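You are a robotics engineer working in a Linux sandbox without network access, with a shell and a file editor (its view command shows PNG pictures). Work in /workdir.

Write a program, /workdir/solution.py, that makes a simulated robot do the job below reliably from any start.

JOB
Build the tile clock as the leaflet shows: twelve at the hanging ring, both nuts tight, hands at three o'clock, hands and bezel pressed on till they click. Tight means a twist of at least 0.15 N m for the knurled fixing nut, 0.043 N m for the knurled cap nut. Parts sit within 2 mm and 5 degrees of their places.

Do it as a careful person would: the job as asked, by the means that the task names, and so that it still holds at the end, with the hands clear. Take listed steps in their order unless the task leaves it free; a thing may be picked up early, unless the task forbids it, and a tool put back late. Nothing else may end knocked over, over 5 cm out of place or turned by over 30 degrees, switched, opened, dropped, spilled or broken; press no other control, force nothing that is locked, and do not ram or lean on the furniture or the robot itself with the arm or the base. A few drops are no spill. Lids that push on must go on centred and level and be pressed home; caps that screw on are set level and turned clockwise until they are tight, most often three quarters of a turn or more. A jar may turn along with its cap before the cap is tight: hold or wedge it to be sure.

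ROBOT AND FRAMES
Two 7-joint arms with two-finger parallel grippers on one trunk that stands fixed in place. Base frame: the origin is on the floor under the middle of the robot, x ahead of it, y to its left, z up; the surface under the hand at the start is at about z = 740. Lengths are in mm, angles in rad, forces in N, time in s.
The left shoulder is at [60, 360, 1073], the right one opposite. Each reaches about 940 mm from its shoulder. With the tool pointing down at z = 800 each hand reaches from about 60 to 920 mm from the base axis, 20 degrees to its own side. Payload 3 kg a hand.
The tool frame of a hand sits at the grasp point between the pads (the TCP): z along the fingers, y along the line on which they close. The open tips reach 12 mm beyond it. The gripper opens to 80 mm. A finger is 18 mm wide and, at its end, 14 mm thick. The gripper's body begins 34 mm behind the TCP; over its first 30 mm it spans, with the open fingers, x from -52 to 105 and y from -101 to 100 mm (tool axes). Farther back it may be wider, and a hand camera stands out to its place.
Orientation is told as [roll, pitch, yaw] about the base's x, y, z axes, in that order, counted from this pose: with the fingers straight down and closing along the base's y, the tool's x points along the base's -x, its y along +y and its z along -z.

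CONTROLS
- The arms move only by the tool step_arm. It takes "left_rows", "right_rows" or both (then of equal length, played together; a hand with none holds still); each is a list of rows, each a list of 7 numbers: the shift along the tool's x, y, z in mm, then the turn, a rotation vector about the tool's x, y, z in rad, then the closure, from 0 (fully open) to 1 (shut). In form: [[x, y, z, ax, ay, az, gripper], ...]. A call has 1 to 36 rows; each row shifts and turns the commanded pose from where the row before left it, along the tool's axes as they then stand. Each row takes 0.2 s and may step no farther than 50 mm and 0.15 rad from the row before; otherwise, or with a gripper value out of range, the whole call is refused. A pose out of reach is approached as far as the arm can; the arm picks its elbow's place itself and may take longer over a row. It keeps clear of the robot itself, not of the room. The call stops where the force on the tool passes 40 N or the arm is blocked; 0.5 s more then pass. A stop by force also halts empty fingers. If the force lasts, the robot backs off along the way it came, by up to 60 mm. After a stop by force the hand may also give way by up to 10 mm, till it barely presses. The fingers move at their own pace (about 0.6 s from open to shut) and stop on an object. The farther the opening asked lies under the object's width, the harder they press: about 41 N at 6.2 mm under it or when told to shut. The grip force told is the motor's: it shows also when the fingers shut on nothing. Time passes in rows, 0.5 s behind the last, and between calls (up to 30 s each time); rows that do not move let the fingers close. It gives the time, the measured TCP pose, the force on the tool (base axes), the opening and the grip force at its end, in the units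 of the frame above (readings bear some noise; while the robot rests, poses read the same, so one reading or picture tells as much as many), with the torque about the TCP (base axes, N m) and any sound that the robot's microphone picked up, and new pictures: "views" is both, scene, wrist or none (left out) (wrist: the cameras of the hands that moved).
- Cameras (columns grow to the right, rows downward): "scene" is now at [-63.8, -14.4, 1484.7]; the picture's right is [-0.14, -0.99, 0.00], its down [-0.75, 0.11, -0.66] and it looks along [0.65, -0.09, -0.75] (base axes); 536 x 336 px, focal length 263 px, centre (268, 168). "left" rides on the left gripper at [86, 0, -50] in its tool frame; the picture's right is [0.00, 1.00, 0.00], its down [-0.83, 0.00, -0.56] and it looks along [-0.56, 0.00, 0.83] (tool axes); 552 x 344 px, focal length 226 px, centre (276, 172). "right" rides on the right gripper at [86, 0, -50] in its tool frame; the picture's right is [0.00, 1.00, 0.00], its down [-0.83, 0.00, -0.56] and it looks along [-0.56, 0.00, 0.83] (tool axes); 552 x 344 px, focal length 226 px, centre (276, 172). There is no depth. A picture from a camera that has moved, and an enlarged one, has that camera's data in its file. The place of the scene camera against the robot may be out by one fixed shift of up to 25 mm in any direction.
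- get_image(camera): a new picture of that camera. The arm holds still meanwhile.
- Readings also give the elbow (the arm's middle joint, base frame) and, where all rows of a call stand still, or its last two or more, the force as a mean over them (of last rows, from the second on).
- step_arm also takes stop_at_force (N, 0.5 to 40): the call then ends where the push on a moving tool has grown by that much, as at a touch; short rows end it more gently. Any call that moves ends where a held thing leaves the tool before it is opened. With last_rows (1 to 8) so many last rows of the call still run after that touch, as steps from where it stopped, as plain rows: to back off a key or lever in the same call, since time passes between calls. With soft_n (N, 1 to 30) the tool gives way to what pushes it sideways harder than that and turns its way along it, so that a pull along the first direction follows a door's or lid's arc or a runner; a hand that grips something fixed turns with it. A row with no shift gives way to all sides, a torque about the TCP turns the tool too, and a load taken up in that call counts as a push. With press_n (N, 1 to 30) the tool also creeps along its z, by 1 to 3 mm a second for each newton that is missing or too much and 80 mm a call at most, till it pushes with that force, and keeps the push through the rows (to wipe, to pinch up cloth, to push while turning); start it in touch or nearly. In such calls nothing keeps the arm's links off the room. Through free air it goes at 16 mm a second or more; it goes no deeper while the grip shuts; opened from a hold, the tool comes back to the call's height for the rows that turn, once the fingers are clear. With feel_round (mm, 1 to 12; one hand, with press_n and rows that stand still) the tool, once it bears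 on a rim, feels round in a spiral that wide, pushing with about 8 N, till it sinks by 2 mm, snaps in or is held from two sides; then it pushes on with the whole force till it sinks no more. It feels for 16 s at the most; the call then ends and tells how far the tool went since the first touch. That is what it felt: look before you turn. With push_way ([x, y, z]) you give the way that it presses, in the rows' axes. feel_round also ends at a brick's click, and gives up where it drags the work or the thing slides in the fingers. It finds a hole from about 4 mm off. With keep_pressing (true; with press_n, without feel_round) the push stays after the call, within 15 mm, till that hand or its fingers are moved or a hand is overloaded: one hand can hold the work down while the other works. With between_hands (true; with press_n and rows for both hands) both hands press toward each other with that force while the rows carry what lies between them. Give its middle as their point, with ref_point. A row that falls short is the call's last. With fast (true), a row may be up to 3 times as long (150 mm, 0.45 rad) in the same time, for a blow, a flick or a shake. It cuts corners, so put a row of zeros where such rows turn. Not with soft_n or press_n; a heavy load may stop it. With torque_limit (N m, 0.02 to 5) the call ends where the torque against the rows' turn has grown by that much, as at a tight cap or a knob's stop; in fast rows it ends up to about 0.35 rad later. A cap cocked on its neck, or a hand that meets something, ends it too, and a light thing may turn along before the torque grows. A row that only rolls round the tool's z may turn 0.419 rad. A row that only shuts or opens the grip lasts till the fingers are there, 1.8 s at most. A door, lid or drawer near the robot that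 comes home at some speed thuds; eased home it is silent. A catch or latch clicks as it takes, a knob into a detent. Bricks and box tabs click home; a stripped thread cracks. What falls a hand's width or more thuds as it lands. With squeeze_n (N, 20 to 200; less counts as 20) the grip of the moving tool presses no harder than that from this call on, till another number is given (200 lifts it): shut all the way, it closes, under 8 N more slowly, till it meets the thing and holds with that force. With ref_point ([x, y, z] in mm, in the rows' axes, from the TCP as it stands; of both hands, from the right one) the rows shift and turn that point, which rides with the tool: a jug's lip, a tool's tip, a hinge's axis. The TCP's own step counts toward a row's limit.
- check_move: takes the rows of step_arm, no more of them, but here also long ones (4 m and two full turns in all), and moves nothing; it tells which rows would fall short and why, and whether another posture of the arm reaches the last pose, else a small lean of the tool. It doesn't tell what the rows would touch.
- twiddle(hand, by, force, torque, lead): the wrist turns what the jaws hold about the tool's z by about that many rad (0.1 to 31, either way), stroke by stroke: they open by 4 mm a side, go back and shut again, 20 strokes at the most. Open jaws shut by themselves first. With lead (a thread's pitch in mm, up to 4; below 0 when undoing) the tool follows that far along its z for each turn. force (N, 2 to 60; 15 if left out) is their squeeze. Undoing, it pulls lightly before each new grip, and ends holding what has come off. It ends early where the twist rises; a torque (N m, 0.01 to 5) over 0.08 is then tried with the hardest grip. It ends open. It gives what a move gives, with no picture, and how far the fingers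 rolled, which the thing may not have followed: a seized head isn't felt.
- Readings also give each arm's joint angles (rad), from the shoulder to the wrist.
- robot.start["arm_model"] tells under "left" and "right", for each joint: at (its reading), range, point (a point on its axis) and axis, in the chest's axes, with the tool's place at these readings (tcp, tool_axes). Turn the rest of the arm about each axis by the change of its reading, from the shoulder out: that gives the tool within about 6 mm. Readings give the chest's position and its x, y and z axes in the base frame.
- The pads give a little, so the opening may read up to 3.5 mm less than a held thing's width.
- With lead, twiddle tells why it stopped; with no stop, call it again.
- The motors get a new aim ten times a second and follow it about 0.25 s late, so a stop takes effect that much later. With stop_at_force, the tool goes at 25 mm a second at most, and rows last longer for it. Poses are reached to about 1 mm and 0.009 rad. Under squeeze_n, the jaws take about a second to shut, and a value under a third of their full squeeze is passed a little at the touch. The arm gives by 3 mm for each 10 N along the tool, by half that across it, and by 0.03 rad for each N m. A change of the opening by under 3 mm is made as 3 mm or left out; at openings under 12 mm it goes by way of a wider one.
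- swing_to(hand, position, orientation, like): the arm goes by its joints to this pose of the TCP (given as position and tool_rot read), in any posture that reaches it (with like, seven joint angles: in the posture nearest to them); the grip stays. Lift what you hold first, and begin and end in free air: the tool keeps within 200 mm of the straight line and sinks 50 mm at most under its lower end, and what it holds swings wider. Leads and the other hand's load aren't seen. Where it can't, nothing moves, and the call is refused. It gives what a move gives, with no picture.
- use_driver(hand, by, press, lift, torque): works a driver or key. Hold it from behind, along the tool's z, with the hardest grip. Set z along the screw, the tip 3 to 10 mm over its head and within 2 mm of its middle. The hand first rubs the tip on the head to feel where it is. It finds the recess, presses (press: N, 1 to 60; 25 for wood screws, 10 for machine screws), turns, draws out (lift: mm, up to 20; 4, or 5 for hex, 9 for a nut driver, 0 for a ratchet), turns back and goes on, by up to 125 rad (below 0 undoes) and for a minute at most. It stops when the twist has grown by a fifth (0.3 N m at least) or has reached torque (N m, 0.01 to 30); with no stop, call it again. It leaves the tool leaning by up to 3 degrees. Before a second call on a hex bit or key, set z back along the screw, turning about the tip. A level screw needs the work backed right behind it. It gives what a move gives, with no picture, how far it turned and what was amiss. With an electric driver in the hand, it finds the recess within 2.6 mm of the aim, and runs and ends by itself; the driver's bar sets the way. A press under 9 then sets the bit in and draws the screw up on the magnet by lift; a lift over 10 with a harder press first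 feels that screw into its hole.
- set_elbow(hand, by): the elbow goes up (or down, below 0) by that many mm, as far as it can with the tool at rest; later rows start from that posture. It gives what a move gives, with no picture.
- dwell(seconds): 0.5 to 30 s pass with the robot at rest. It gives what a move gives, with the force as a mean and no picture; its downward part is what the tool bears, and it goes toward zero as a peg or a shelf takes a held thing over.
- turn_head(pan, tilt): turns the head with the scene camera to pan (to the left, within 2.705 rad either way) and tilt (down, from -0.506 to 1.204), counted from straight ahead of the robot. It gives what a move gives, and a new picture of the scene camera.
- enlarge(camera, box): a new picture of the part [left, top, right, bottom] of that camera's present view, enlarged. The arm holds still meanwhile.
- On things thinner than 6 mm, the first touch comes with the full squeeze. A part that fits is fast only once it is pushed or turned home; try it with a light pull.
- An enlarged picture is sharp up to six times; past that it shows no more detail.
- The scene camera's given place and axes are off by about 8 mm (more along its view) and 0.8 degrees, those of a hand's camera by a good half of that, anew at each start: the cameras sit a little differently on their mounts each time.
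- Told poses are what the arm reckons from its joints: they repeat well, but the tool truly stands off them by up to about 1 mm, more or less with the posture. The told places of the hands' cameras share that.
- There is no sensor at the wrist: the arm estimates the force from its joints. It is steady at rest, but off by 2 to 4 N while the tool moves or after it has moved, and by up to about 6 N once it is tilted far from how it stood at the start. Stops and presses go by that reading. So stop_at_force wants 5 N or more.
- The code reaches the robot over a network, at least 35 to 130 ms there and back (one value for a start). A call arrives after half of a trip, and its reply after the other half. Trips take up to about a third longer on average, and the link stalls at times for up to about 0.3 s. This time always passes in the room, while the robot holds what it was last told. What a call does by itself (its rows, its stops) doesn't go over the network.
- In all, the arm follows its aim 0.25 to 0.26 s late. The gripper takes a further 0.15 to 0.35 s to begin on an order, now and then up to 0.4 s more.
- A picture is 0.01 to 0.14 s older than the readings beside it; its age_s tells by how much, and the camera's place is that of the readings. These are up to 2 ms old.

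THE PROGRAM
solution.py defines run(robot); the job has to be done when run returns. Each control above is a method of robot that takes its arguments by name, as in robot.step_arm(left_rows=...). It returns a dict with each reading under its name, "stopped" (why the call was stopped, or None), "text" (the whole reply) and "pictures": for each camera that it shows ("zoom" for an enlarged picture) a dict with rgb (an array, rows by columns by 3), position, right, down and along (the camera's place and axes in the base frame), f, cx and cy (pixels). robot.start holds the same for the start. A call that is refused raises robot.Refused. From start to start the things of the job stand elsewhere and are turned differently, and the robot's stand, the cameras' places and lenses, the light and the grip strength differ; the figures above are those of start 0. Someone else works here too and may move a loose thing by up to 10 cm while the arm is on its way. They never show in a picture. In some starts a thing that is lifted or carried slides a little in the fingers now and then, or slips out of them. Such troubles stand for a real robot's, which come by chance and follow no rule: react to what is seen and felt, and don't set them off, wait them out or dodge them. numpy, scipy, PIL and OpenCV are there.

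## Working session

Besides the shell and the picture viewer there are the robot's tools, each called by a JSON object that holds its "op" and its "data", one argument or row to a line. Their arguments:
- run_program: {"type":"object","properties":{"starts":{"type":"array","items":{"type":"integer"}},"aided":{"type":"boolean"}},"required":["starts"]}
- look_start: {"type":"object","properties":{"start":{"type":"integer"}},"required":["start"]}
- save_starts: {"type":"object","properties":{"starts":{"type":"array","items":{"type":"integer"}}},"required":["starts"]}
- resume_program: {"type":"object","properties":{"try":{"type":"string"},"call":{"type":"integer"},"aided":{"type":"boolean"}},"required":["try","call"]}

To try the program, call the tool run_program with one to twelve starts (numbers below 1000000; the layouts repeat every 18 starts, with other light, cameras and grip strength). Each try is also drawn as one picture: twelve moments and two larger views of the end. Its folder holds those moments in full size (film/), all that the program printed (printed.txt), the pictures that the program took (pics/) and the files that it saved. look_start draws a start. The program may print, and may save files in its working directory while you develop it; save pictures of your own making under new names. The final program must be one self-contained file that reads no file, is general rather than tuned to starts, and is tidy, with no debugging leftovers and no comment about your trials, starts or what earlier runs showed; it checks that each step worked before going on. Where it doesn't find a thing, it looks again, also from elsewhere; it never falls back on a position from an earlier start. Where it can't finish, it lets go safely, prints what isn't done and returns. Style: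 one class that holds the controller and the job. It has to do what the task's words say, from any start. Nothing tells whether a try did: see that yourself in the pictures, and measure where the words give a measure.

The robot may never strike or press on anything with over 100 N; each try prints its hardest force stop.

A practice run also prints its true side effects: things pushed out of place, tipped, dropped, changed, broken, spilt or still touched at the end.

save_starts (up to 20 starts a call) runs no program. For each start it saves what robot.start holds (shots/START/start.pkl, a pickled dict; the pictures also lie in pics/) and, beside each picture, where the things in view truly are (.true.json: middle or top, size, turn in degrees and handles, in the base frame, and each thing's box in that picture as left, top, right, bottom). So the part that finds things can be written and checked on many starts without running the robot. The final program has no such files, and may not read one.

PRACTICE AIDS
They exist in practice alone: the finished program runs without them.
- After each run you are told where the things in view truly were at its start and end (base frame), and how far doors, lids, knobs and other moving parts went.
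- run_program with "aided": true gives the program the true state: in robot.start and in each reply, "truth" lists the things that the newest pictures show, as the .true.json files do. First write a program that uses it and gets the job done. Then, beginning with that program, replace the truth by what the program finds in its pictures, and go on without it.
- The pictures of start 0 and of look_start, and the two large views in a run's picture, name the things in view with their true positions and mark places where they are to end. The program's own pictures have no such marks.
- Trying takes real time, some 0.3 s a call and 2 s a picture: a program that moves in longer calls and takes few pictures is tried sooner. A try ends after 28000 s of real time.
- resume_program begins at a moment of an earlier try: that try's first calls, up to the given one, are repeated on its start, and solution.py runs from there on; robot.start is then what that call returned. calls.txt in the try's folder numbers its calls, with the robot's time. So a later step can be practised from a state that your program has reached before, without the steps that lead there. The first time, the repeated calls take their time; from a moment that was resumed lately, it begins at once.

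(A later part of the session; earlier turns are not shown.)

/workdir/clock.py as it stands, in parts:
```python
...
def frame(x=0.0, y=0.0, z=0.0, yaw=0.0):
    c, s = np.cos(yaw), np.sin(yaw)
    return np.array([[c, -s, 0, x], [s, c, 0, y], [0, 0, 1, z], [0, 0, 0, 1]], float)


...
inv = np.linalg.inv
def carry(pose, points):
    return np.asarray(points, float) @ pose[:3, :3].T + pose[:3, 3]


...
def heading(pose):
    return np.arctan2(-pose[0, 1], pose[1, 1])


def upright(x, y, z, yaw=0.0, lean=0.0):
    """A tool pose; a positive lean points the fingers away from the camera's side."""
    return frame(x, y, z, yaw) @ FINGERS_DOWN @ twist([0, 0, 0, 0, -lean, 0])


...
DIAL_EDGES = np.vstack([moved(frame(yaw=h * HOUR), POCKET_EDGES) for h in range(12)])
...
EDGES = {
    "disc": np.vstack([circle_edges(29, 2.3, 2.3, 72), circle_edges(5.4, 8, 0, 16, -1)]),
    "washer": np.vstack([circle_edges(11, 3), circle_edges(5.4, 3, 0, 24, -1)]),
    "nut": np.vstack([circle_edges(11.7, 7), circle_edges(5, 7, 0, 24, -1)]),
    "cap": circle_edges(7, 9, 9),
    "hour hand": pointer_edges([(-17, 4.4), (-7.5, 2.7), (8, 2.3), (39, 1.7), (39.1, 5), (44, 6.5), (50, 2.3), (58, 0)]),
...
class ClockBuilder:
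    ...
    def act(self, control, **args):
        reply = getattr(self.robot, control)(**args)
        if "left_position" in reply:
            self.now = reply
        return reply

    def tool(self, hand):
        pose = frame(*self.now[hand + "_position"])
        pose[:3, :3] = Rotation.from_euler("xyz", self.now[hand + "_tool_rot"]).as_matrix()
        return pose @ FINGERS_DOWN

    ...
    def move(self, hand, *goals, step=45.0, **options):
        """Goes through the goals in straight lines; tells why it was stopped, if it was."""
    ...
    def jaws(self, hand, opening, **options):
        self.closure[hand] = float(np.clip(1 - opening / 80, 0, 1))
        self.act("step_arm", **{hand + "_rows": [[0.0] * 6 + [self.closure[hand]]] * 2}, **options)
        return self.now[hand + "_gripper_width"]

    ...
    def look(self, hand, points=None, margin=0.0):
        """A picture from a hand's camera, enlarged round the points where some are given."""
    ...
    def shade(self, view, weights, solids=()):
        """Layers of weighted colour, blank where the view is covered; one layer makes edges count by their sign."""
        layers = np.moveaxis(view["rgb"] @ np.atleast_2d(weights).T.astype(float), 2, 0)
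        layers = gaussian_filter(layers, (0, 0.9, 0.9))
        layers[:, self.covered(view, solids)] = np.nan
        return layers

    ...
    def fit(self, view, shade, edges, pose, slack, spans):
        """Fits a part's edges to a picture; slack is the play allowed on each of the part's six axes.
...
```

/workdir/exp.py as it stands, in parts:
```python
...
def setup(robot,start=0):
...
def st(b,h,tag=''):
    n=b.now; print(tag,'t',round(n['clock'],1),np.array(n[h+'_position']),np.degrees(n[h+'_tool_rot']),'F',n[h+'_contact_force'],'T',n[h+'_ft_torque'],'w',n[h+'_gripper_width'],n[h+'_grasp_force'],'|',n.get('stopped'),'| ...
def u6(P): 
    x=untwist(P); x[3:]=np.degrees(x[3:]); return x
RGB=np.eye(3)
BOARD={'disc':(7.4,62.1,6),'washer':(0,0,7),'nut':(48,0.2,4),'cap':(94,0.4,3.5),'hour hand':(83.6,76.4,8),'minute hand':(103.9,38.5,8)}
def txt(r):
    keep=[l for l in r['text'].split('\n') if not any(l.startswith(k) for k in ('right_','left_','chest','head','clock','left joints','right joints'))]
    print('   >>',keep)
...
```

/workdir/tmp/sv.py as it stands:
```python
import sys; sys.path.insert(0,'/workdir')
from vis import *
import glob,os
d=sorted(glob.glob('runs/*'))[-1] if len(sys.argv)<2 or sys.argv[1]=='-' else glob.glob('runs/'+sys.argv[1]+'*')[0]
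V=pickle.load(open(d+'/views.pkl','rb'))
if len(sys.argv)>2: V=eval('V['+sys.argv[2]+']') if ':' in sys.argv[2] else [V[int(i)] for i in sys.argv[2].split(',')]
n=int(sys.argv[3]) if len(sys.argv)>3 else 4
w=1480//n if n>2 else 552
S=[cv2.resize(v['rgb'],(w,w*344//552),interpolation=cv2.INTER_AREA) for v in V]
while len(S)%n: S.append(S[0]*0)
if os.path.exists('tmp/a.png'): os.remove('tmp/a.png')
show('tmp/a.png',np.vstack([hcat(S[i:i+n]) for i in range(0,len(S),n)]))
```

View /workdir/tmp/a.png

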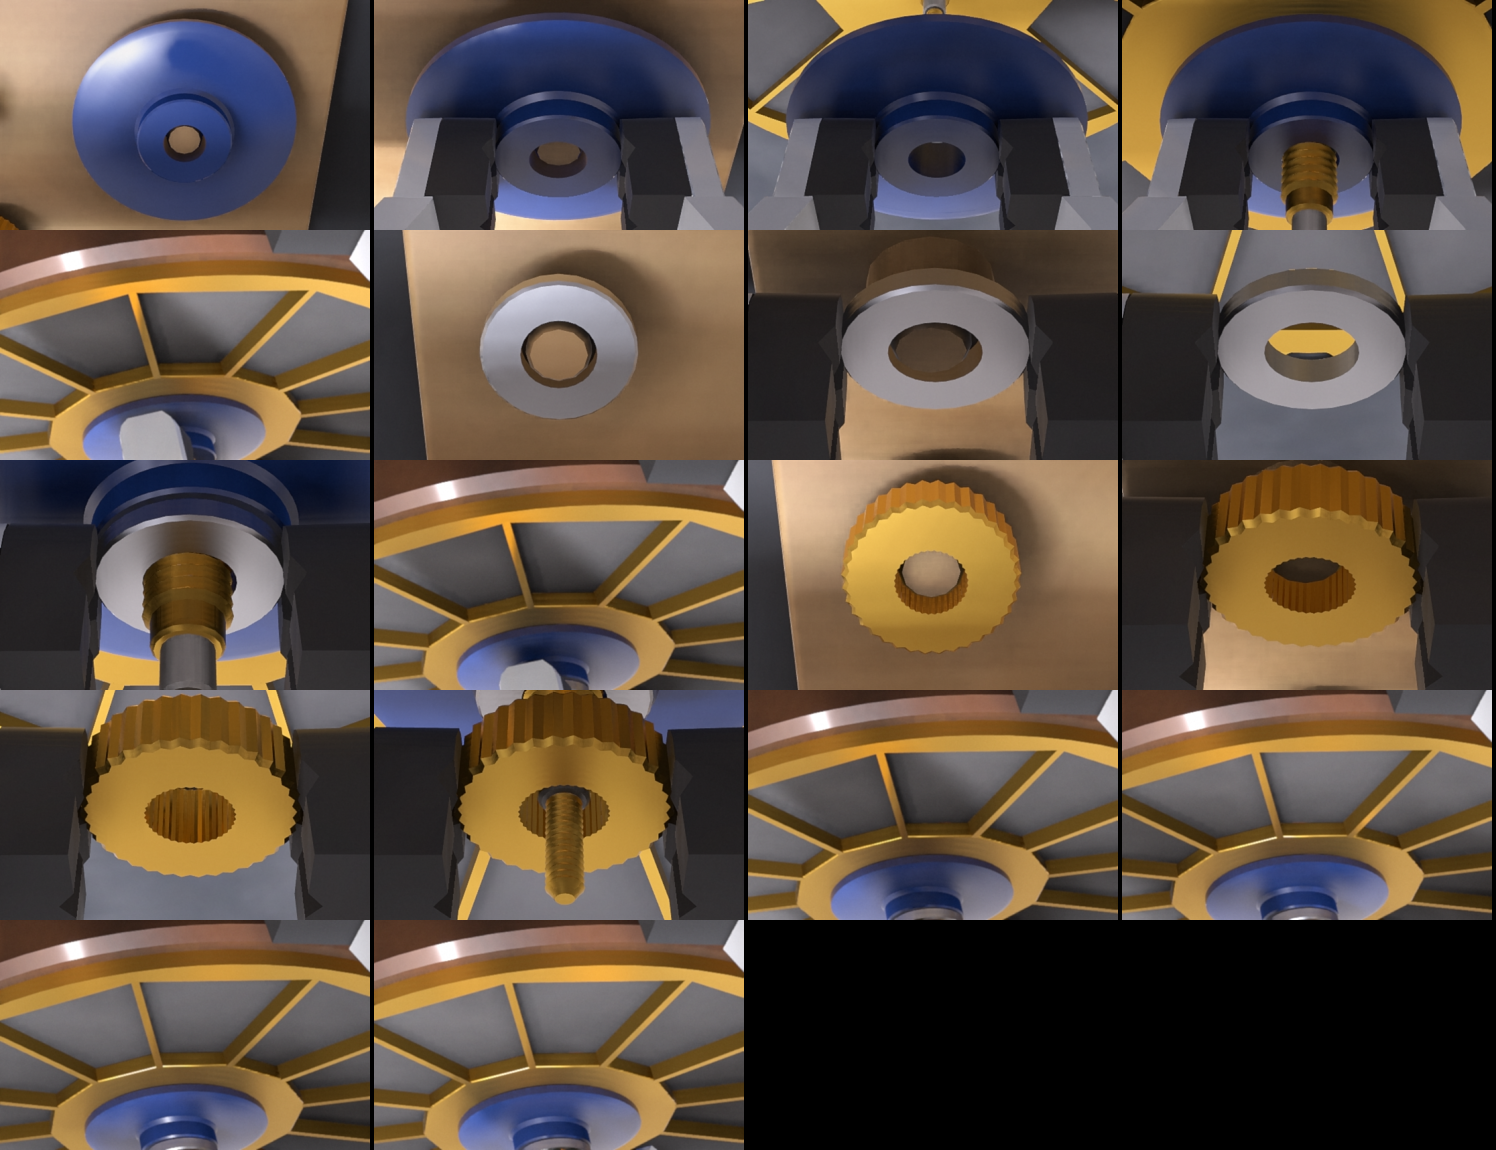

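```bash
cd /workdir && tail -12 runs/010_start0/calls.txt | cut -c1-150; cat >> exp.py <<'EOF'
C0=frame(558.0,-74.4,764,np.radians(-7.35))
def height(b,h,C,name,z0,V,slackz=4):
    "height of a part on the spindle, seen with own camera"
    P=C@frame(z=z0)
    v=b.look(h,carry(P,EDGES[name][:,:3]),8); V.append(v)
    best=max((b.fit(v,b.shade(v,RGB),EDGES[name],P@frame(z=dz),np.array([.1,.1,slackz,.02,.02,.002]),(1.5,.7)) for dz in (-4,-2,0,2,4)),key=lambda f:f[1])
    print('   seen',name,u6(inv(C)@best[0]),round(best[1],2))
    return (inv(C)@best[0])[2,3]
EOF
cat > solution.py <<'EOF'
import sys; sys.path.insert(0,'/workdir')
from exp import *
def run(robot):
    b,T=setup(robot); C=C0
    h='left'; V=[]; b.closure[h]=1
    st(b,h,'start'); height(b,h,C,'nut',20,V)
    r=b.act('step_arm',left_rows=[[0]*6+[1]]*8,press_n=6); st(b,h,'press'); txt(r)
    z=height(b,h,C,'nut',20,V)
    b.jaws(h,36); z=height(b,h,C,'nut',18,V)
    for k in range(5):
        b.move(h,C@upright(0,0,z+12.7)); st(b,h,'at')
        r=b.act('twiddle',hand=h,by=8,lead=1.5,force=20,torque=0.2); st(b,h,'twiddle'); txt(r)
        z=height(b,h,C,'nut',z-1,V)
    pickle.dump(V,open('views.pkl','wb'))
EOF
```

```text
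46 53.1 s step_arm
47 53.8 s step_arm
48 54.6 s step_arm
49 55.9 s step_arm
50 56.0 s enlarge
51 56.1 s enlarge
52 97.7 s twiddle
53 97.8 s enlarge
54 149.7 s twiddle
55 149.8 s enlarge
56 201.6 s twiddle
57 201.7 s enlarge
```

{"op": "resume_program", "data": {
  "try": "010_start0",
  "call": 49
}}

```text
start 0: the program ran to its end; ended at 227 s after 20 calls; force stops 0; side effects: none; picture: runs/011_start0/film.png
truly, at the start (base frame, mm): round walnut clock case middle [574.0, -77.0, 770.0], turned -97.0 degrees; hour one tile middle [549.0, -252.0, 745.0], turned -66.0 degrees; hour two tile middle [512.0, -338.0, 745.0], turned -39.0 degrees; hour three tile middle [767.0, -30.0, 745.0], turned -116.0 degrees; hour four tile middle [649.0, -255.0, 745.0], turned -110.0 degrees; hour five tile middle [716.0, -389.0, 745.0], turned -154.0 degrees; hour six tile middle [682.0, 110.0, 745.0], turned 139.0 degrees; hour seven tile middle [775.0, -158.0, 745.0], turned -83.0 degrees; hour eight tile middle [815.0, 240.0, 745.0], turned -103.0 degrees; hour nine tile middle [611.0, -352.0, 745.0], turned -71.0 degrees; hour ten tile middle [567.0, 131.0, 745.0], turned -56.0 degrees; hour eleven tile middle [456.0, 100.0, 745.0], turned 19.0 degrees; hour twelve tile middle [645.0, 237.0, 745.0], turned 84.0 degrees; blue centre disc middle [522.0, 375.0, 760.0], turned -86.0 degrees; thick steel washer middle [519.0, 313.0, 758.0], turned -86.0 degrees; knurled fixing nut middle [567.0, 316.0, 757.0], turned -86.0 degrees
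truly, at the end (base frame, mm): round walnut clock case middle [572.0, -76.0, 770.0], turned -97.0 degrees; hour one tile middle [549.0, -252.0, 745.0], turned -66.0 degrees; hour two tile middle [512.0, -338.0, 745.0], turned -39.0 degrees; hour three tile middle [767.0, -30.0, 745.0], turned -116.0 degrees; hour four tile middle [649.0, -255.0, 745.0], turned -110.0 degrees; hour five tile middle [716.0, -389.0, 745.0], turned -154.0 degrees; hour six tile middle [682.0, 110.0, 745.0], turned 139.0 degrees; hour seven tile middle [775.0, -158.0, 745.0], turned -83.0 degrees; hour eight tile middle [815.0, 240.0, 745.0], turned -103.0 degrees; hour nine tile middle [611.0, -352.0, 745.0], turned -71.0 degrees; hour ten tile middle [567.0, 131.0, 745.0], turned -56.0 degrees; hour eleven tile middle [456.0, 100.0, 745.0], turned 19.0 degrees; hour twelve tile middle [645.0, 237.0, 745.0], turned 84.0 degrees; blue centre disc middle [557.0, -74.0, 768.0], turned -100.0 degrees; thick steel washer middle [556.0, -74.0, 773.0], turned -98.0 degrees; knurled fixing nut middle [556.0, -74.0, 778.0], turned -106.0 degrees
```

```bash
cd /workdir && cat $(ls -d runs/* | tail -1)/log.txt; python tmp/sv.py
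```

```text
start t 55.9 [558.4 -74.4 795.7] [ 0.17  0.   -7.62] F [0.4, -1.7, -0.5] T [0.16, 0.07, 0.04] w 23.2 23.0 | stopped in row 4 (left hand): the force on the tool changed by as much as was asked; the commanded pose now lies on the row's line, as far along as the tool got | {}
   seen nut [ 0.01  0.06 19.68 -0.19  0.92  0.  ] 0.78
press t 58.2 [558.5 -74.4 795.7] [ 0.17 -0.11 -7.62] F [-1.8, 0.4, 5.8] T [0.2, 0.1, 0.03] w 23.2 23.3 | None | {}
   >> []
   seen nut [ 0.02  0.08 19.76 -0.25  0.65  0.  ] 0.74
   seen nut [ 0.06  0.07 19.68 -0.15  1.26  0.  ] 0.78
at t 61.6 [557.6 -74.  793.7] [-0.29  0.   -7.1 ] F [-0.7, 0.9, -2.4] T [-0.07, -0.06, -0.07] w 36.2 0.1 | None | {}
twiddle t 92.0 [557.4 -74.6 791.9] [  -0.11   -0.4  -106.11] F [-0.9, 0.8, -0.1] T [0.0, -0.02, -0.08] w 36.2 0.0 | None | {}
   >> ['fingers rolled: 7.994', 'strokes: 4']
   seen nut [-0.37  0.04 17.66  0.84 -0.82 -0.  ] 0.72
at t 95.5 [557.9 -74.4 794.1] [ 0.    0.17 -7.1 ] F [0.5, 0.3, -0.4] T [-0.06, 0.18, -0.14] w 36.2 0.1 | None | {}
twiddle t 126.5 [557.4 -74.4 793.2] [  -0.4     0.17 -105.88] F [0.8, 0.3, -1.3] T [0.04, 0.13, 0.01] w 36.7 0.0 | None | {}
   >> ['fingers rolled: 7.994', 'strokes: 4']
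   seen nut [-0.41  0.05 16.04  1.23 -0.9  -0.  ] 0.75
at t 130.0 [557.6 -74.  793.2] [-0.23 -0.4  -7.51] F [0.2, 0.0, -0.4] T [0.02, 0.04, -0.08] w 36.7 0.1 | None | {}
twiddle t 160.5 [557.3 -74.1 791.5] [  -0.11    0.11 -105.71] F [1.4, -0.5, -0.2] T [0.14, 0.14, -0.1] w 35.6 0.0 | None | {}
   >> ['fingers rolled: 7.994', 'strokes: 4']
   seen nut [-0.58  0.06 14.1   1.08 -1.4   0.  ] 0.75
at t 164.0 [558.3 -74.3 791.6] [ 0.   -0.17 -7.1 ] F [1.0, -1.0, -0.9] T [0.14, 0.09, -0.09] w 35.6 0.0 | None | {}
twiddle t 194.1 [556.8 -73.9 789.6] [   0.4     0.29 -106.17] F [0.4, -1.8, -0.7] T [0.22, -0.02, -0.1] w 35.8 0.0 | None | {}
   >> ['fingers rolled: 7.994', 'strokes: 4']
   seen nut [-0.16  0.03 12.69 -2.18 -3.58  0.  ] 0.46
at t 197.7 [558.8 -74.1 790.5] [ 0.29  0.29 -7.1 ] F [1.1, -1.2, -1.1] T [0.24, 0.26, -0.16] w 35.8 0.1 | None | {}
twiddle t 227.4 [556.3 -73.9 789.1] [  -0.29    0.17 -156.02] F [0.8, 0.7, -1.0] T [-0.09, 0.14, -0.1] w 36.7 0.0 | the twist at the wrist rose to the torque asked for | {}
   >> ['fingers rolled: 6.266', 'strokes: 4', 'stopped: the twist at the wrist rose to the torque asked for']
   seen nut [-0.07  0.14 12.48 -3.39 -0.11  0.  ] 0.49
```

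View /workdir/tmp/a.png

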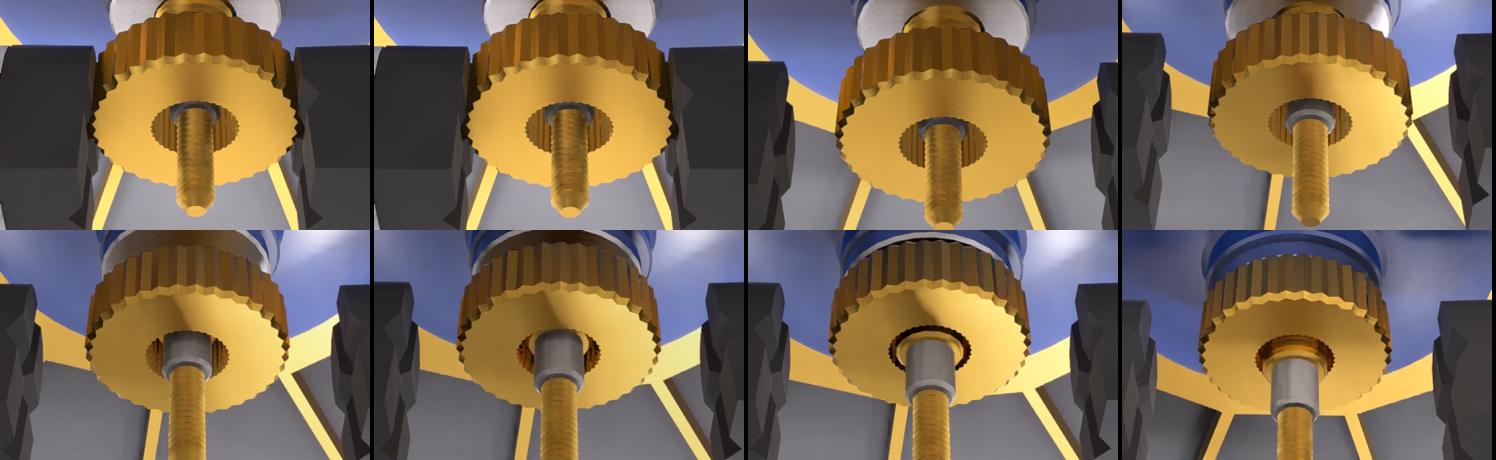

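```bash
cd /workdir
tail -2 runs/011_start0/calls.txt; cat >> exp.py <<'EOF'
def settle(b,h,goal,tol=.35,n=5):
    for k in range(n):
        e=goal[:3,3]-b.tool(h)[:3,3]
        if np.abs(e[:2]).max()<tol and abs(e[2])<.7: break
        d=np.where(np.abs(e)>[tol,tol,.7],np.sign(e)*np.maximum(.55,np.abs(e)),0)
        b.act('step_arm',**{h+'_rows':[list(b.tool(h)[:3,:3].T@d)+[0,0,0,b.closure[h]]]})
    print('   settled',k,(b.tool(h)[:3,3]-goal[:3,3]))
EOF
cat > solution.py <<'EOF'
import sys; sys.path.insert(0,'/workdir')
from exp import *
def run(robot):
    b,T=setup(robot); C=C0
    B=frame(519,313.2,750,np.radians(4.2))
    h='left'; V=[]; b.closure[h]=.55
    b.move(h,frame(z=60)@b.tool(h))
    b.move('right',upright(380,-420,950))
    for name,tip,seat,wd,yaw in (('hour hand',.7,20,15,-np.pi/2),('minute hand',.7,25.5,15,0),('cap',2.5,30.5,14,0)):
        b.move(h,frame(z=100)@C@upright(0,0,0))
        v=b.look(h,C[:3,3],100)
        C2,sh,m=b.fit(v,b.shade(v,(.6,.4,0)),DIAL_EDGES,C,np.array([5,5,.05,.002,.002,.03]),(4,2,1))
        print('case',u6(inv(C)@C2),sh); C=frame(*C2[:2,3],764,heading(C2))
        P=B@frame(*BOARD[name]); G=upright(0,0,12+tip)
        b.closure[h]=1-(wd+12)/80
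        b.move(h,frame(z=100)@P@G)
        b.move(h,frame(z=45)@P@G@frame(-25))
        v=b.look(h,carry(P,EDGES[name][:,:3]),4); V.append(v)
        P2,sh,m=b.fit(v,b.shade(v,RGB),EDGES[name],P,np.array([4,4,.05,.002,.002,.05 if 'hand' in name else .002]),(3,1.5,.7))
        print(name,'fit',u6(inv(P)@P2),sh); P=P2
        b.move(h,frame(z=20)@P@G,P@G); settle(b,h,P@G); st(b,h,'at grip')
        print('err',u6(inv(P@G)@b.tool(h)))
        b.jaws(h,0,squeeze_n=200); st(b,h,'shut')
        held=inv(b.tool(h))@P
        def inhand(tag):
            v=b.look(h,carry(b.tool(h)@held,EDGES[name][:,:3]),4); V.append(v)
            P2,sh,m=b.fit(v,b.shade(v,RGB),EDGES[name],v['tool']@held,np.array([2,2,.05,.03,.03,.05 if 'hand' in name else .002]),(1.5,.7))
            print(tag,u6(G@held),u6(G@inv(v['tool'])@P2),sh)
        inhand('gripped')
        b.move(h,frame(z=25)@b.tool(h),step=10); st(b,h,'lifted')
        held=inv(G)@frame((G@held)[0,3],0,(G@held)[2,3])
        goal=C@frame(z=seat,yaw=yaw)@inv(held)
        b.move(h,frame(z=80)@b.tool(h),frame(z=60-seat)@goal)
        inhand('hover')
        E=lambda:print('err',u6(inv(C)@b.tool(h)@held))
        b.move(h,frame(z=40-seat)@goal,step=15); settle(b,h,frame(z=40-seat)@goal); st(b,h,'hover'); E()
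        b.move(h,frame(z=-2)@goal,stop_at_force=6,step=3); st(b,h,'down'); E(); txt(b.now)
        inhand('down')
        if name!='cap':
            for f in (5,10,15,20,25):
                r=b.act('step_arm',left_rows=[[0]*6+[1]]*8,press_n=f); st(b,h,f'press {f}'); txt(r); E()
                if 'click' in r['text']: print({k:v for k,v in r.items() if k not in ('text',)}); break
            inhand('pressed')
            b.jaws(h,wd+10); height(b,h,C@frame(yaw=yaw),name,seat,V); b.move(h,frame(z=70)@b.tool(h))
        else:
            b.jaws(h,22); z=height(b,h,C,'cap',36,V)
            for k in range(9):
                b.move(h,C@upright(0,0,z+14.5)); settle(b,h,C@upright(0,0,z+14.5))
                r=b.act('twiddle',hand=h,by=8,lead=.7,force=15,torque=0.06); st(b,h,'twiddle'); txt(r)
                z=height(b,h,C,'cap',z-1,V)
                if r['stopped']: break
            b.move(h,frame(z=100)@C@upright(0,0,0)); V.append(b.look(h,C[:3,3],100))
    pickle.dump(V,open('views.pkl','wb'))
EOF
```

```text
68 227.4 s twiddle
69 227.4 s enlarge
```

{"op": "resume_program", "data": {
  "try": "011_start0",
  "call": 69
}}

```text
start 0: the program ran to its end; ended at 529 s after 104 calls; force stops 0; side effects: none; picture: runs/012_start0/film.png
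truly, at the start (base frame, mm): round walnut clock case middle [574.0, -77.0, 770.0], turned -97.0 degrees; hour one tile middle [549.0, -252.0, 745.0], turned -66.0 degrees; hour two tile middle [512.0, -338.0, 745.0], turned -39.0 degrees; hour three tile middle [767.0, -30.0, 745.0], turned -116.0 degrees; hour four tile middle [649.0, -255.0, 745.0], turned -110.0 degrees; hour five tile middle [716.0, -389.0, 745.0], turned -154.0 degrees; hour six tile middle [682.0, 110.0, 745.0], turned 139.0 degrees; hour seven tile middle [775.0, -158.0, 745.0], turned -83.0 degrees; hour eight tile middle [815.0, 240.0, 745.0], turned -103.0 degrees; hour nine tile middle [611.0, -352.0, 745.0], turned -71.0 degrees; hour ten tile middle [567.0, 131.0, 745.0], turned -56.0 degrees; hour eleven tile middle [456.0, 100.0, 745.0], turned 19.0 degrees; hour twelve tile middle [645.0, 237.0, 745.0], turned 84.0 degrees; blue centre disc middle [522.0, 375.0, 760.0], turned -86.0 degrees; thick steel washer middle [519.0, 313.0, 758.0], turned -86.0 degrees; knurled fixing nut middle [567.0, 316.0, 757.0], turned -86.0 degrees
truly, at the end (base frame, mm): round walnut clock case middle [572.0, -76.0, 770.0], turned -97.0 degrees; hour one tile middle [549.0, -252.0, 745.0], turned -66.0 degrees; hour two tile middle [512.0, -338.0, 745.0], turned -39.0 degrees; hour three tile middle [767.0, -30.0, 745.0], turned -116.0 degrees; hour four tile middle [649.0, -255.0, 745.0], turned -110.0 degrees; hour five tile middle [716.0, -389.0, 745.0], turned -154.0 degrees; hour six tile middle [682.0, 110.0, 745.0], turned 139.0 degrees; hour seven tile middle [775.0, -158.0, 745.0], turned -83.0 degrees; hour eight tile middle [815.0, 240.0, 745.0], turned -103.0 degrees; hour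 nine tile middle [611.0, -352.0, 745.0], turned -71.0 degrees; hour ten tile middle [567.0, 131.0, 745.0], turned -56.0 degrees; hour eleven tile middle [456.0, 100.0, 745.0], turned 19.0 degrees; hour twelve tile middle [645.0, 237.0, 745.0], turned 84.0 degrees; blue centre disc middle [556.0, -74.0, 768.0], turned -100.0 degrees; thick steel washer middle [556.0, -74.0, 773.0], turned -98.0 degrees; knurled fixing nut middle [556.0, -74.0, 778.0], turned -106.0 degrees
```

```bash
cd /workdir && cat $(ls -d runs/* | tail -1)/log.txt | cut -c1-260; python tmp/sv.py - : 5
```

```text
case [-1.47  1.   -0.27  0.    0.27 -0.11] 0.9921875
hour hand fit [-0.62 -0.13 -0.02  0.01 -0.03  0.02] 0.8765432098765432
   settled 1 [ 0.04 -0.24  0.12]
at grip t 240.7 [596.2 395.1 770.8] [0.29 0.   4.18] F [-0.8, 0.2, -1.9] T [0.09, -0.11, -0.04] w 26.7 0.1 | None | {}
err [-0.02 -0.25 -0.12 -0.28  0.03  0.04]
shut t 242.0 [596.3 395.1 770.9] [0.29 0.   4.18] F [-0.7, 0.1, -1.8] T [0.08, -0.11, -0.04] w 13.7 40.6 | None | {}
gripped [-0.11  0.19 -0.22 -0.28 -0.03  0.04] [ 0.21  0.04 -0.22 -0.32 -0.22  0.12] 0.9423076923076923
lifted t 243.3 [596.3 395.5 795.8] [0.29 0.   4.18] F [0.7, -0.7, -1.9] T [0.23, 0.12, -0.22] w 13.7 40.7 | None | {}
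hover [-0.11  0.   -0.22  0.    0.    0.  ] [ 0.32  0.07 -0.22 -0.02 -0.25  0.02] 0.8703703703703703
   settled 1 [ 0.24  0.24 -0.42]
hover t 249.1 [556.9 -73.1 816.5] [  0.23   0.   -97.29] F [0.3, -0.3, -2.2] T [0.03, 0.11, -0.08] w 13.7 40.6 | None | {}
err [  0.26   0.27  39.58   0.18  -0.18 -89.83]
down t 251.2 [556.7 -73.  801. ] [ -0.29   0.   -97.8 ] F [0.2, 0.0, -1.2] T [0.13, 0.11, -0.08] w 13.7 41.0 | stopped in row 8 (left hand): the force on the tool changed by as much as was asked; the commanded pose now lies on the row's line, as far along as t
err [ -0.07   0.34  24.08  -0.22   0.23 -90.34]
   >> ["stopped in row 8 (left hand): the force on the tool changed by as much as was asked; the commanded pose now lies on the row's line, as far along as the tool got"]
down [-0.11  0.   -0.22  0.    0.    0.  ] [-0.11 -0.   -0.22 -0.39 -0.54  0.16] 0.8679245283018868
press 5 t 253.5 [556.6 -73.4 797.8] [  0.    0.  -97.8] F [-0.7, 1.9, 4.9] T [0.23, 0.14, -0.07] w 13.7 40.7 | None | {}
   >> []
err [ -0.05  -0.07  20.88  -0.    -0.   -90.34]
press 10 t 255.7 [556.6 -73.5 797.7] [ -0.11   0.   -97.8 ] F [-2.6, 3.6, 9.8] T [0.24, 0.18, -0.06] w 13.7 41.2 | None | {}
   >> []
err [ -0.06  -0.17  20.78  -0.09   0.09 -90.34]
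press 15 t 257.8 [556.7 -73.6 797.6] [ -0.11   0.   -97.8 ] F [-4.1, 5.1, 13.9] T [0.26, 0.26, -0.07] w 13.7 40.6 | None | {}
   >> []
err [  0.05  -0.25  20.68  -0.09   0.09 -90.34]
press 20 t 260.0 [556.4 -73.5 796.6] [ -0.11   0.   -97.8 ] F [-6.5, 8.3, 20.0] T [0.1, 0.28, -0.05] w 13.7 41.0 | None | {'heard': 'snap'}
   >> ['heard: snap']
err [ -0.26  -0.19  19.68  -0.09   0.09 -90.34]
press 25 t 262.2 [556.7 -73.8 794.7] [  0.    -0.11 -97.92] F [-7.8, 6.0, 23.8] T [0.19, 0.28, -0.04] w 13.7 40.8 | None | {}
   >> []
err [  0.1   -0.48  17.78  -0.09  -0.09 -90.46]
pressed [-0.11  0.   -0.22  0.    0.    0.  ] [ 1.99  0.01 -0.22 -0.14 -1.14  0.24] 0.8461538461538461
   seen hour hand [ 0.07  0.06 19.98 -0.05 -0.13  0.05] 0.74
case [ 0.31 -0.47 -0.27  0.01  0.27  0.06] 0.9625668449197861
minute hand fit [ 0.11 -0.44  0.01  0.   -0.24  0.14] 0.9215686274509803
   settled 0 [0.31 0.02 0.29]
at grip t 273.6 [620.2 358.8 771. ] [-0.29  0.    4.18] F [0.5, 0.4, -1.4] T [0.07, 0.02, -0.08] w 27.7 0.1 | None | {}
err [-0.31  0.   -0.29  0.29  0.24  0.16]
shut t 274.9 [620.1 358.5 771.1] [-0.29  0.06  4.7 ] F [0.8, 0.7, -1.4] T [0.0, 0.08, -0.02] w 13.8 41.1 | None | {}
gripped [-0.12  0.36 -0.39  0.29 -0.3  -0.36] [ 0.29 -0.07 -0.39 -1.36 -0.12  0.31] 0.9605263157894737
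lifted t 276.2 [619.6 359.  796.3] [-0.29  0.06  4.7 ] F [0.5, 0.1, -1.2] T [0.03, 0.18, -0.03] w 13.8 41.3 | None | {}
hover [-0.12  0.   -0.39  0.    0.    0.  ] [ 0.32 -0.08 -0.39 -1.61 -0.13  0.35] 0.8552631578947368
   settled 4 [-0.14 -0.45 -0.19]
hover t 284.1 [556.9 -74.2 816.9] [-0.23 -0.11 -7.96] F [0.7, -1.4, -0.5] T [0.2, 0.14, -0.1] w 13.8 41.0 | None | {}
err [-0.05 -0.52 39.81 -0.23 -0.11 -0.56]
down t 285.8 [556.9 -73.8 803.3] [ 0.34 -0.11 -6.88] F [-0.8, -0.2, 4.6] T [0.25, 0.12, -0.05] w 13.8 40.9 | None | {}
err [-0.11  0.01 26.21  0.34 -0.11  0.53]
   >> []
down [-0.12  0.   -0.39  0.    0.    0.  ] [ 0.37 -0.06 -0.39 -1.73 -0.08  0.33] 0.96
press 5 t 288.1 [557.  -74.  803.3] [ 0.34 -0.11 -6.88] F [-1.6, 0.5, 4.7] T [0.23, 0.1, -0.06] w 13.8 40.8 | None | {}
   >> []
err [ 0.02 -0.18 26.21  0.34 -0.11  0.53]
press 10 t 290.3 [557. -74. 803.] [ 0.34 -0.11 -6.88] F [-3.7, 2.3, 10.1] T [0.24, 0.12, -0.05] w 13.8 40.5 | None | {}
   >> []
err [ 0.02 -0.18 25.91  0.34 -0.11  0.53]
press 15 t 292.4 [556.6 -73.9 801.8] [ 0.23 -0.23 -6.99] F [-4.4, 1.5, 12.2] T [0.26, 0.26, -0.08] w 13.7 41.4 | None | {'heard': 'snap'}
   >> ['heard: snap']
err [-0.36 -0.16 24.71  0.23 -0.23  0.41]
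press 20 t 294.6 [556.8 -74.1 801.5] [ 0.23 -0.23 -6.99] F [-6.8, 5.5, 19.4] T [0.28, 0.27, -0.1] w 13.7 41.3 | None | {}
   >> []
err [-0.14 -0.33 24.41  0.23 -0.23  0.41]
press 25 t 296.8 [557.4 -74.1 800.7] [ 0.   -0.11 -6.99] F [-6.7, 4.7, 24.8] T [0.28, 0.19, -0.04] w 13.7 40.6 | None | {}
   >> []
err [ 0.43 -0.3  23.61  0.   -0.11  0.41]
pressed [-0.12  0.   -0.39  0.    0.    0.  ] [ 1.2   0.08 -0.38 -0.08 -0.77  0.87] 0.9594594594594594
   seen minute hand [ 0.01 -0.03 24.8  -1.   -0.71  0.88] 0.85
case [-0.06 -0.13 -0.28 -0.06  0.3  -0.01] 0.9523809523809523
cap fit [ 0.24  0.14 -0.02 -0.   -0.02 -0.  ] 0.625
   settled 1 [ 0.15 -0.14  0.42]
at grip t 306.5 [613.1 320.5 768.4] [0.   0.   4.24] F [2.0, -1.8, -1.7] T [0.24, 0.23, 0.04] w 24.7 0.1 | None | {}
err [-0.14 -0.15 -0.42 -0.    0.02 -0.04]
shut t 308.0 [613.1 320.5 768.3] [ 0.52 -0.11  4.18] F [1.1, -0.9, -1.8] T [0.13, 0.16, -0.02] w 13.0 40.7 | None | {}
gripped [-0.17  0.02 -0.32 -0.52  0.1   0.02] [ 0.88  0.2  -0.32 -0.2   0.05  0.02] 0.9523809523809523
lifted t 309.4 [613.6 320.2 793.6] [ 0.52 -0.11  4.18] F [1.1, -1.0, -0.6] T [0.2, 0.2, -0.23] w 13.0 41.7 | None | {}
hover [-0.17  0.   -0.32  0.    0.    0.  ] [ 1.09 -0.18 -0.31 -0.63 -1.14 -0.  ] 0.7727272727272727
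   settled 1 [-0.11  0.27 -0.62]
hover t 314.1 [556.9 -73.6 818.2] [ 0.11  0.   -7.39] F [-0.2, 0.0, -1.9] T [0.04, 0.1, -0.05] w 13.0 40.9 | None | {}
err [-0.15  0.29 39.38  0.11  0.    0.02]
down t 315.5 [556.9 -73.7 812.9] [ 0.    0.   -7.39] F [0.7, -0.8, -0.8] T [0.19, 0.16, 0.0] w 13.0 41.2 | stopped in row 4 (left hand): the force on the tool changed by as much as was asked; the commanded pose now lies on the row's line, as far along as the t
err [-0.13  0.16 34.08  0.    0.    0.02]
   >> ["stopped in row 4 (left hand): the force on the tool changed by as much as was asked; the commanded pose now lies on the row's line, as far along as the tool got"]
down [-0.17  0.   -0.32  0.    0.    0.  ] [ 0.69  0.05 -0.32 -0.06  0.03  0.  ] 1.0
   seen cap [ 0.06  0.13 34.45 -0.66  1.04  0.  ] 0.7
   settled 0 [ 0.05  0.15 -0.05]
twiddle t 356.1 [556.5 -73.4 813. ] [   0.11    0.   -104.79] F [1.2, 1.3, -1.4] T [-0.06, 0.12, -0.12] w 22.2 0.0 | None | {}
   >> ['fingers rolled: 7.994', 'strokes: 6']
   seen cap [-0.14 -0.01 33.86  1.21 -0.79  0.  ] 0.75
   settled 3 [-0.25  0.15  0.64]
twiddle t 391.5 [556.5 -73.5 812.1] [  -0.4    -0.29 -106.11] F [0.2, -0.6, -0.6] T [0.23, 0.13, -0.1] w 22.1 0.0 | None | {}
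   >> ['fingers rolled: 7.994', 'strokes: 4']
   seen cap [-0.17 -0.01 32.97  0.8  -0.91  0.  ] 0.67
   settled 4 [ 0.05  0.25 -0.27]
twiddle t 456.3 [556.  -73.6 811.5] [  -0.11   -0.52 -104.91] F [0.8, -1.4, -1.0] T [0.3, 0.2, -0.02] w 21.4 0.1 | None | {}
   >> ['fingers rolled: 7.994', 'strokes: 10']
   seen cap [-0.1   0.01 32.29  0.36 -1.65 -0.  ] 0.58
   settled 1 [-0.05 -0.35  0.51]
twiddle t 490.0 [555.4 -73.9 811. ] [  -0.11    0.11 -105.94] F [0.5, -1.1, -1.3] T [0.18, 0.19, -0.08] w 21.4 0.1 | None | {}
   >> ['fingers rolled: 7.994', 'strokes: 4']
   seen cap [-0.11  0.02 31.33 -0.07 -0.1   0.  ] 0.45
   settled 4 [-0.85 -0.75  0.57]
twiddle t 525.1 [555.6 -73.9 810.1] [  -0.29    0.4  -111.61] F [1.1, -0.8, -2.0] T [0.13, 0.2, -0.04] w 21.5 0.0 | the twist at the wrist rose to the torque asked for | {}
   >> ['fingers rolled: 5.969', 'strokes: 4', 'stopped: the twist at the wrist rose to the torque asked for']
   seen cap [-0.18  0.04 31.28  0.53 -2.29 -0.  ] 0.59
```

View /workdir/tmp/a.png

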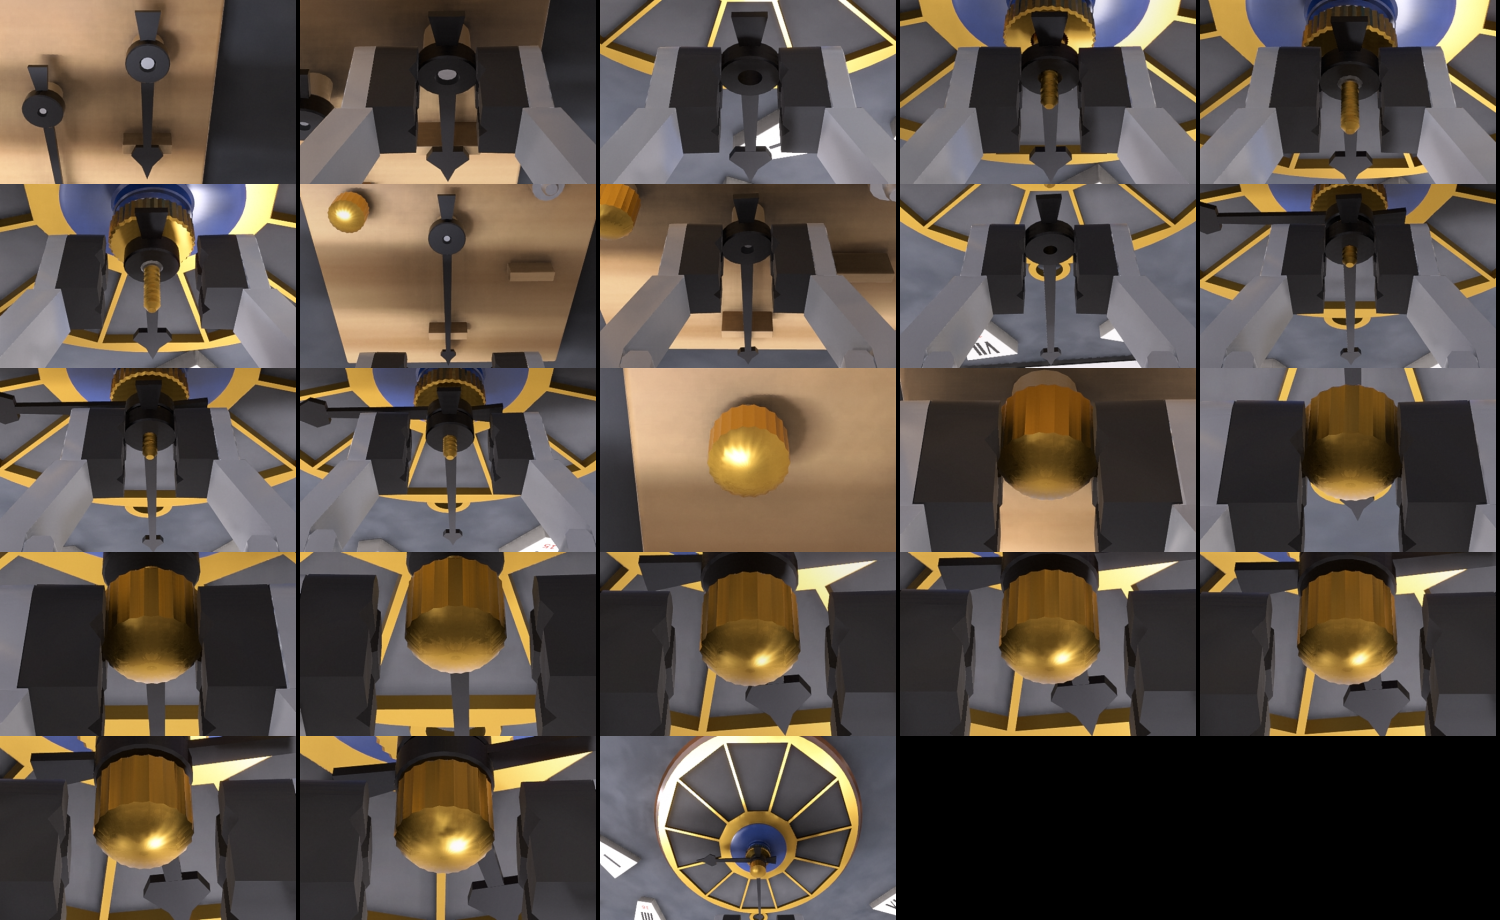

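```bash
cd /workdir
cat > solution.py <<'EOF'
import sys; sys.path.insert(0,'/workdir')
from exp import *
def run(robot):
    b,T=setup(robot); C=C0
    h='right'; V=[]
    Z=frame(527.7,-526.2,740)
    b.move(h,Z@upright(0,0,180)); V.append(b.look(h,Z[:3,3],110))
    b.move(h,Z@upright(0,0,180,np.pi/2)); V.append(b.look(h,Z[:3,3],110))
    b.move(h,Z@upright(0,0,180,np.pi)); V.append(b.look(h,Z[:3,3],110))
    b.closure[h]=1
    b.move(h,Z@upright(0,92,60))
    for r in (92,108):
        b.move(h,Z@upright(0,r,50)); b.move(h,Z@upright(0,r,8),stop_at_force=6,step=3); st(b,h,f'touch {r}')
        b.move(h,Z@upright(0,r,50))
    b.move(h,Z@upright(0,0,50)); b.move(h,Z@upright(0,0,8),stop_at_force=6,step=3); st(b,h,f'touch table')
    b.move(h,Z@upright(0,0,50));b.jaws(h,40)
    b.move(h,Z@upright(0,92,50))
    for tip in (18,16,14,12,9,5):
        b.move(h,Z@upright(0,92,12+tip)); settle(b,h,Z@upright(0,92,12+tip))
        b.jaws(h,0,squeeze_n=20); st(b,h,f'tip {tip}')
        if tip in (14,5): V.append(b.look(h,carry(Z,[0,92,12]),25))
        if tip==5:
            b.jaws(h,0,squeeze_n=200)
            b.move(h,frame(z=40)@b.tool(h)); b.act('dwell',seconds=1); txt(b.now); st(b,h,'lifted'); print(b.now['text']); V.append(b.look(h))
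            b.move('left',upright(560,-150,800,-np.pi/2+.3,0)); V.append(b.look('left',carry(Z,[0,0,50]),100))
            b.move('left',upright(500,100,900))
            b.move(h,frame(z=-39)@b.tool(h))
        b.jaws(h,40)
    pickle.dump(V,open('views.pkl','wb'))
EOF
```

```text
(no output)
```

{"op": "run_program", "data": {
  "starts": [0]
}}

```text
start 0: the program ran to its end; ended at 80 s after 61 calls; force stops 1, the hardest at 40 N; side effects: none; picture: runs/013_start0/film.png
truly, at the start (base frame, mm): round walnut clock case middle [574.0, -77.0, 770.0], turned -97.0 degrees; hour one tile middle [549.0, -252.0, 745.0], turned -66.0 degrees; hour two tile middle [512.0, -338.0, 745.0], turned -39.0 degrees; hour three tile middle [767.0, -30.0, 745.0], turned -116.0 degrees; hour four tile middle [649.0, -255.0, 745.0], turned -110.0 degrees; hour five tile middle [716.0, -389.0, 745.0], turned -154.0 degrees; hour six tile middle [682.0, 110.0, 745.0], turned 139.0 degrees; hour seven tile middle [775.0, -158.0, 745.0], turned -83.0 degrees; hour eight tile middle [815.0, 240.0, 745.0], turned -103.0 degrees; hour nine tile middle [611.0, -352.0, 745.0], turned -71.0 degrees; hour ten tile middle [567.0, 131.0, 745.0], turned -56.0 degrees; hour eleven tile middle [456.0, 100.0, 745.0], turned 19.0 degrees; hour twelve tile middle [645.0, 237.0, 745.0], turned 84.0 degrees; blue centre disc middle [522.0, 375.0, 760.0], turned -86.0 degrees; thick steel washer middle [519.0, 313.0, 758.0], turned -86.0 degrees; knurled fixing nut middle [567.0, 316.0, 757.0], turned -86.0 degrees
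truly, at the end (base frame, mm): round walnut clock case middle [574.0, -77.0, 770.0], turned -97.0 degrees; hour one tile middle [549.0, -252.0, 745.0], turned -66.0 degrees; hour two tile middle [512.0, -338.0, 745.0], turned -39.0 degrees; hour three tile middle [767.0, -30.0, 745.0], turned -116.0 degrees; hour four tile middle [649.0, -255.0, 745.0], turned -110.0 degrees; hour six tile middle [682.0, 110.0, 745.0], turned 139.0 degrees; hour seven tile middle [775.0, -158.0, 745.0], turned -83.0 degrees; hour eight tile middle [815.0, 240.0, 745.0], turned -103.0 degrees; hour nine tile middle [611.0, -352.0, 745.0], turned -71.0 degrees; hour ten tile middle [567.0, 131.0, 745.0], turned -56.0 degrees; hour eleven tile middle [456.0, 100.0, 745.0], turned 19.0 degrees; hour twelve tile middle [645.0, 237.0, 745.0], turned 84.0 degrees; blue centre disc middle [522.0, 375.0, 760.0], turned -86.0 degrees; thick steel washer middle [519.0, 313.0, 758.0], turned -86.0 degrees; knurled fixing nut middle [567.0, 316.0, 757.0], turned -86.0 degrees; short spade hand middle [617.0, 397.0, 760.0], turned 4.0 degrees
```

```bash
cd /workdir && cat $(ls -d runs/* | tail -1)/log.txt | cut -c1-200 | grep -v '^left\|^chest'; python tmp/sv.py - : 3
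```

```text
touch 92 t 17.8 [ 527.9 -433.7  769. ] [ 0.    0.   -0.11] F [-0.6, 1.1, 1.3] T [-0.17, 0.0, 0.02] w 0.0 32.2 | stopped in row 9 (right hand): the force on the tool changed by as much as was asked; th
touch 108 t 21.6 [ 528.  -418.3  768.8] [-0.06  0.    0.  ] F [-0.5, 1.4, 0.0] T [-0.22, -0.05, -0.2] w 0.0 32.1 | stopped in row 9 (right hand): the force on the tool changed by as much as was asked;
touch table t 27.2 [ 528.6 -525.2  752.5] [ 0.11  0.   -0.23] F [0.6, 2.7, 2.4] T [-0.3, 0.25, 0.09] w 0.0 31.9 | stopped in row 14 (right hand): the force on the tool changed by as much as was asked;
   settled 4 [-0.4 -0.7  0.2]
tip 18 t 37.7 [ 527.6 -434.1  770. ] [0.4  0.29 0.  ] F [-1.1, 1.6, 0.8] T [-0.13, 0.01, -0.1] w 0.0 23.7 | None | {}
   settled 1 [-0.3  0.2  0.2]
tip 16 t 43.5 [ 527.9 -433.9  768.9] [-0.11 -0.17  0.  ] F [0.7, 1.7, 3.4] T [-0.05, 0.24, -0.15] w 0.0 20.6 | None | {}
   settled 0 [ 0.1  0.1 -0.2]
tip 14 t 48.0 [ 528.7 -434.4  768.9] [-0.11  0.    0.11] F [-0.5, 0.6, 0.4] T [-0.14, 0.0, -0.11] w 0.0 0.1 | stopped in row 1 (right hand): the force on the tool passed its limit at 40 N (the reading
   settled 4 [ 0.6  0.2 -0.1]
tip 12 t 56.2 [ 528.5 -433.9  763.9] [-0.11  0.   -0.11] F [-0.3, 2.4, 1.2] T [-0.19, -0.02, 0.09] w 17.3 18.1 | None | {}
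   settled 2 [ 0.   0.2 -0.3]
tip 9 t 62.1 [ 527.8 -434.1  760.7] [ 0.17 -0.11  0.17] F [0.7, 1.3, 2.3] T [-0.31, 0.24, 0.12] w 17.4 20.0 | None | {}
   settled 2 [0.2 0.3 0.2]
tip 5 t 68.0 [ 528.  -433.9  757.2] [ 0.17 -0.11 -0.11] F [0.6, 2.7, 1.3] T [-0.18, 0.08, 0.05] w 17.5 20.4 | None | {}
   >> ['stops so far: 1, the hardest at 40 N']
lifted t 71.8 [ 528.  -433.6  796.8] [ 0.11  0.17 -0.11] F [0.0, 0.3, -1.7] T [0.23, 0.16, -0.05] w 17.3 40.7 | None | {}
clock: 71.8
right_position: [528.0, -433.6, 796.8]
right_tool_rot: [0.002, 0.003, -0.002]
right_contact_force: [0.0, 0.3, -1.7]
right_mean force: [-0.78, 0.91, -1.38]
right_ft_torque: [0.23, 0.16, -0.05]
right_gripper_width: 17.3
right_grasp_force: 40.7
right_joint angles: [0.23, 0.374, -0.33, 2.456, 0.354, 0.353, -0.41]
right_elbow: [249.0, -343.0, 1339.1]
head pan, tilt: [-0.143, 0.855]
stops so far: 1, the hardest at 40 N
```

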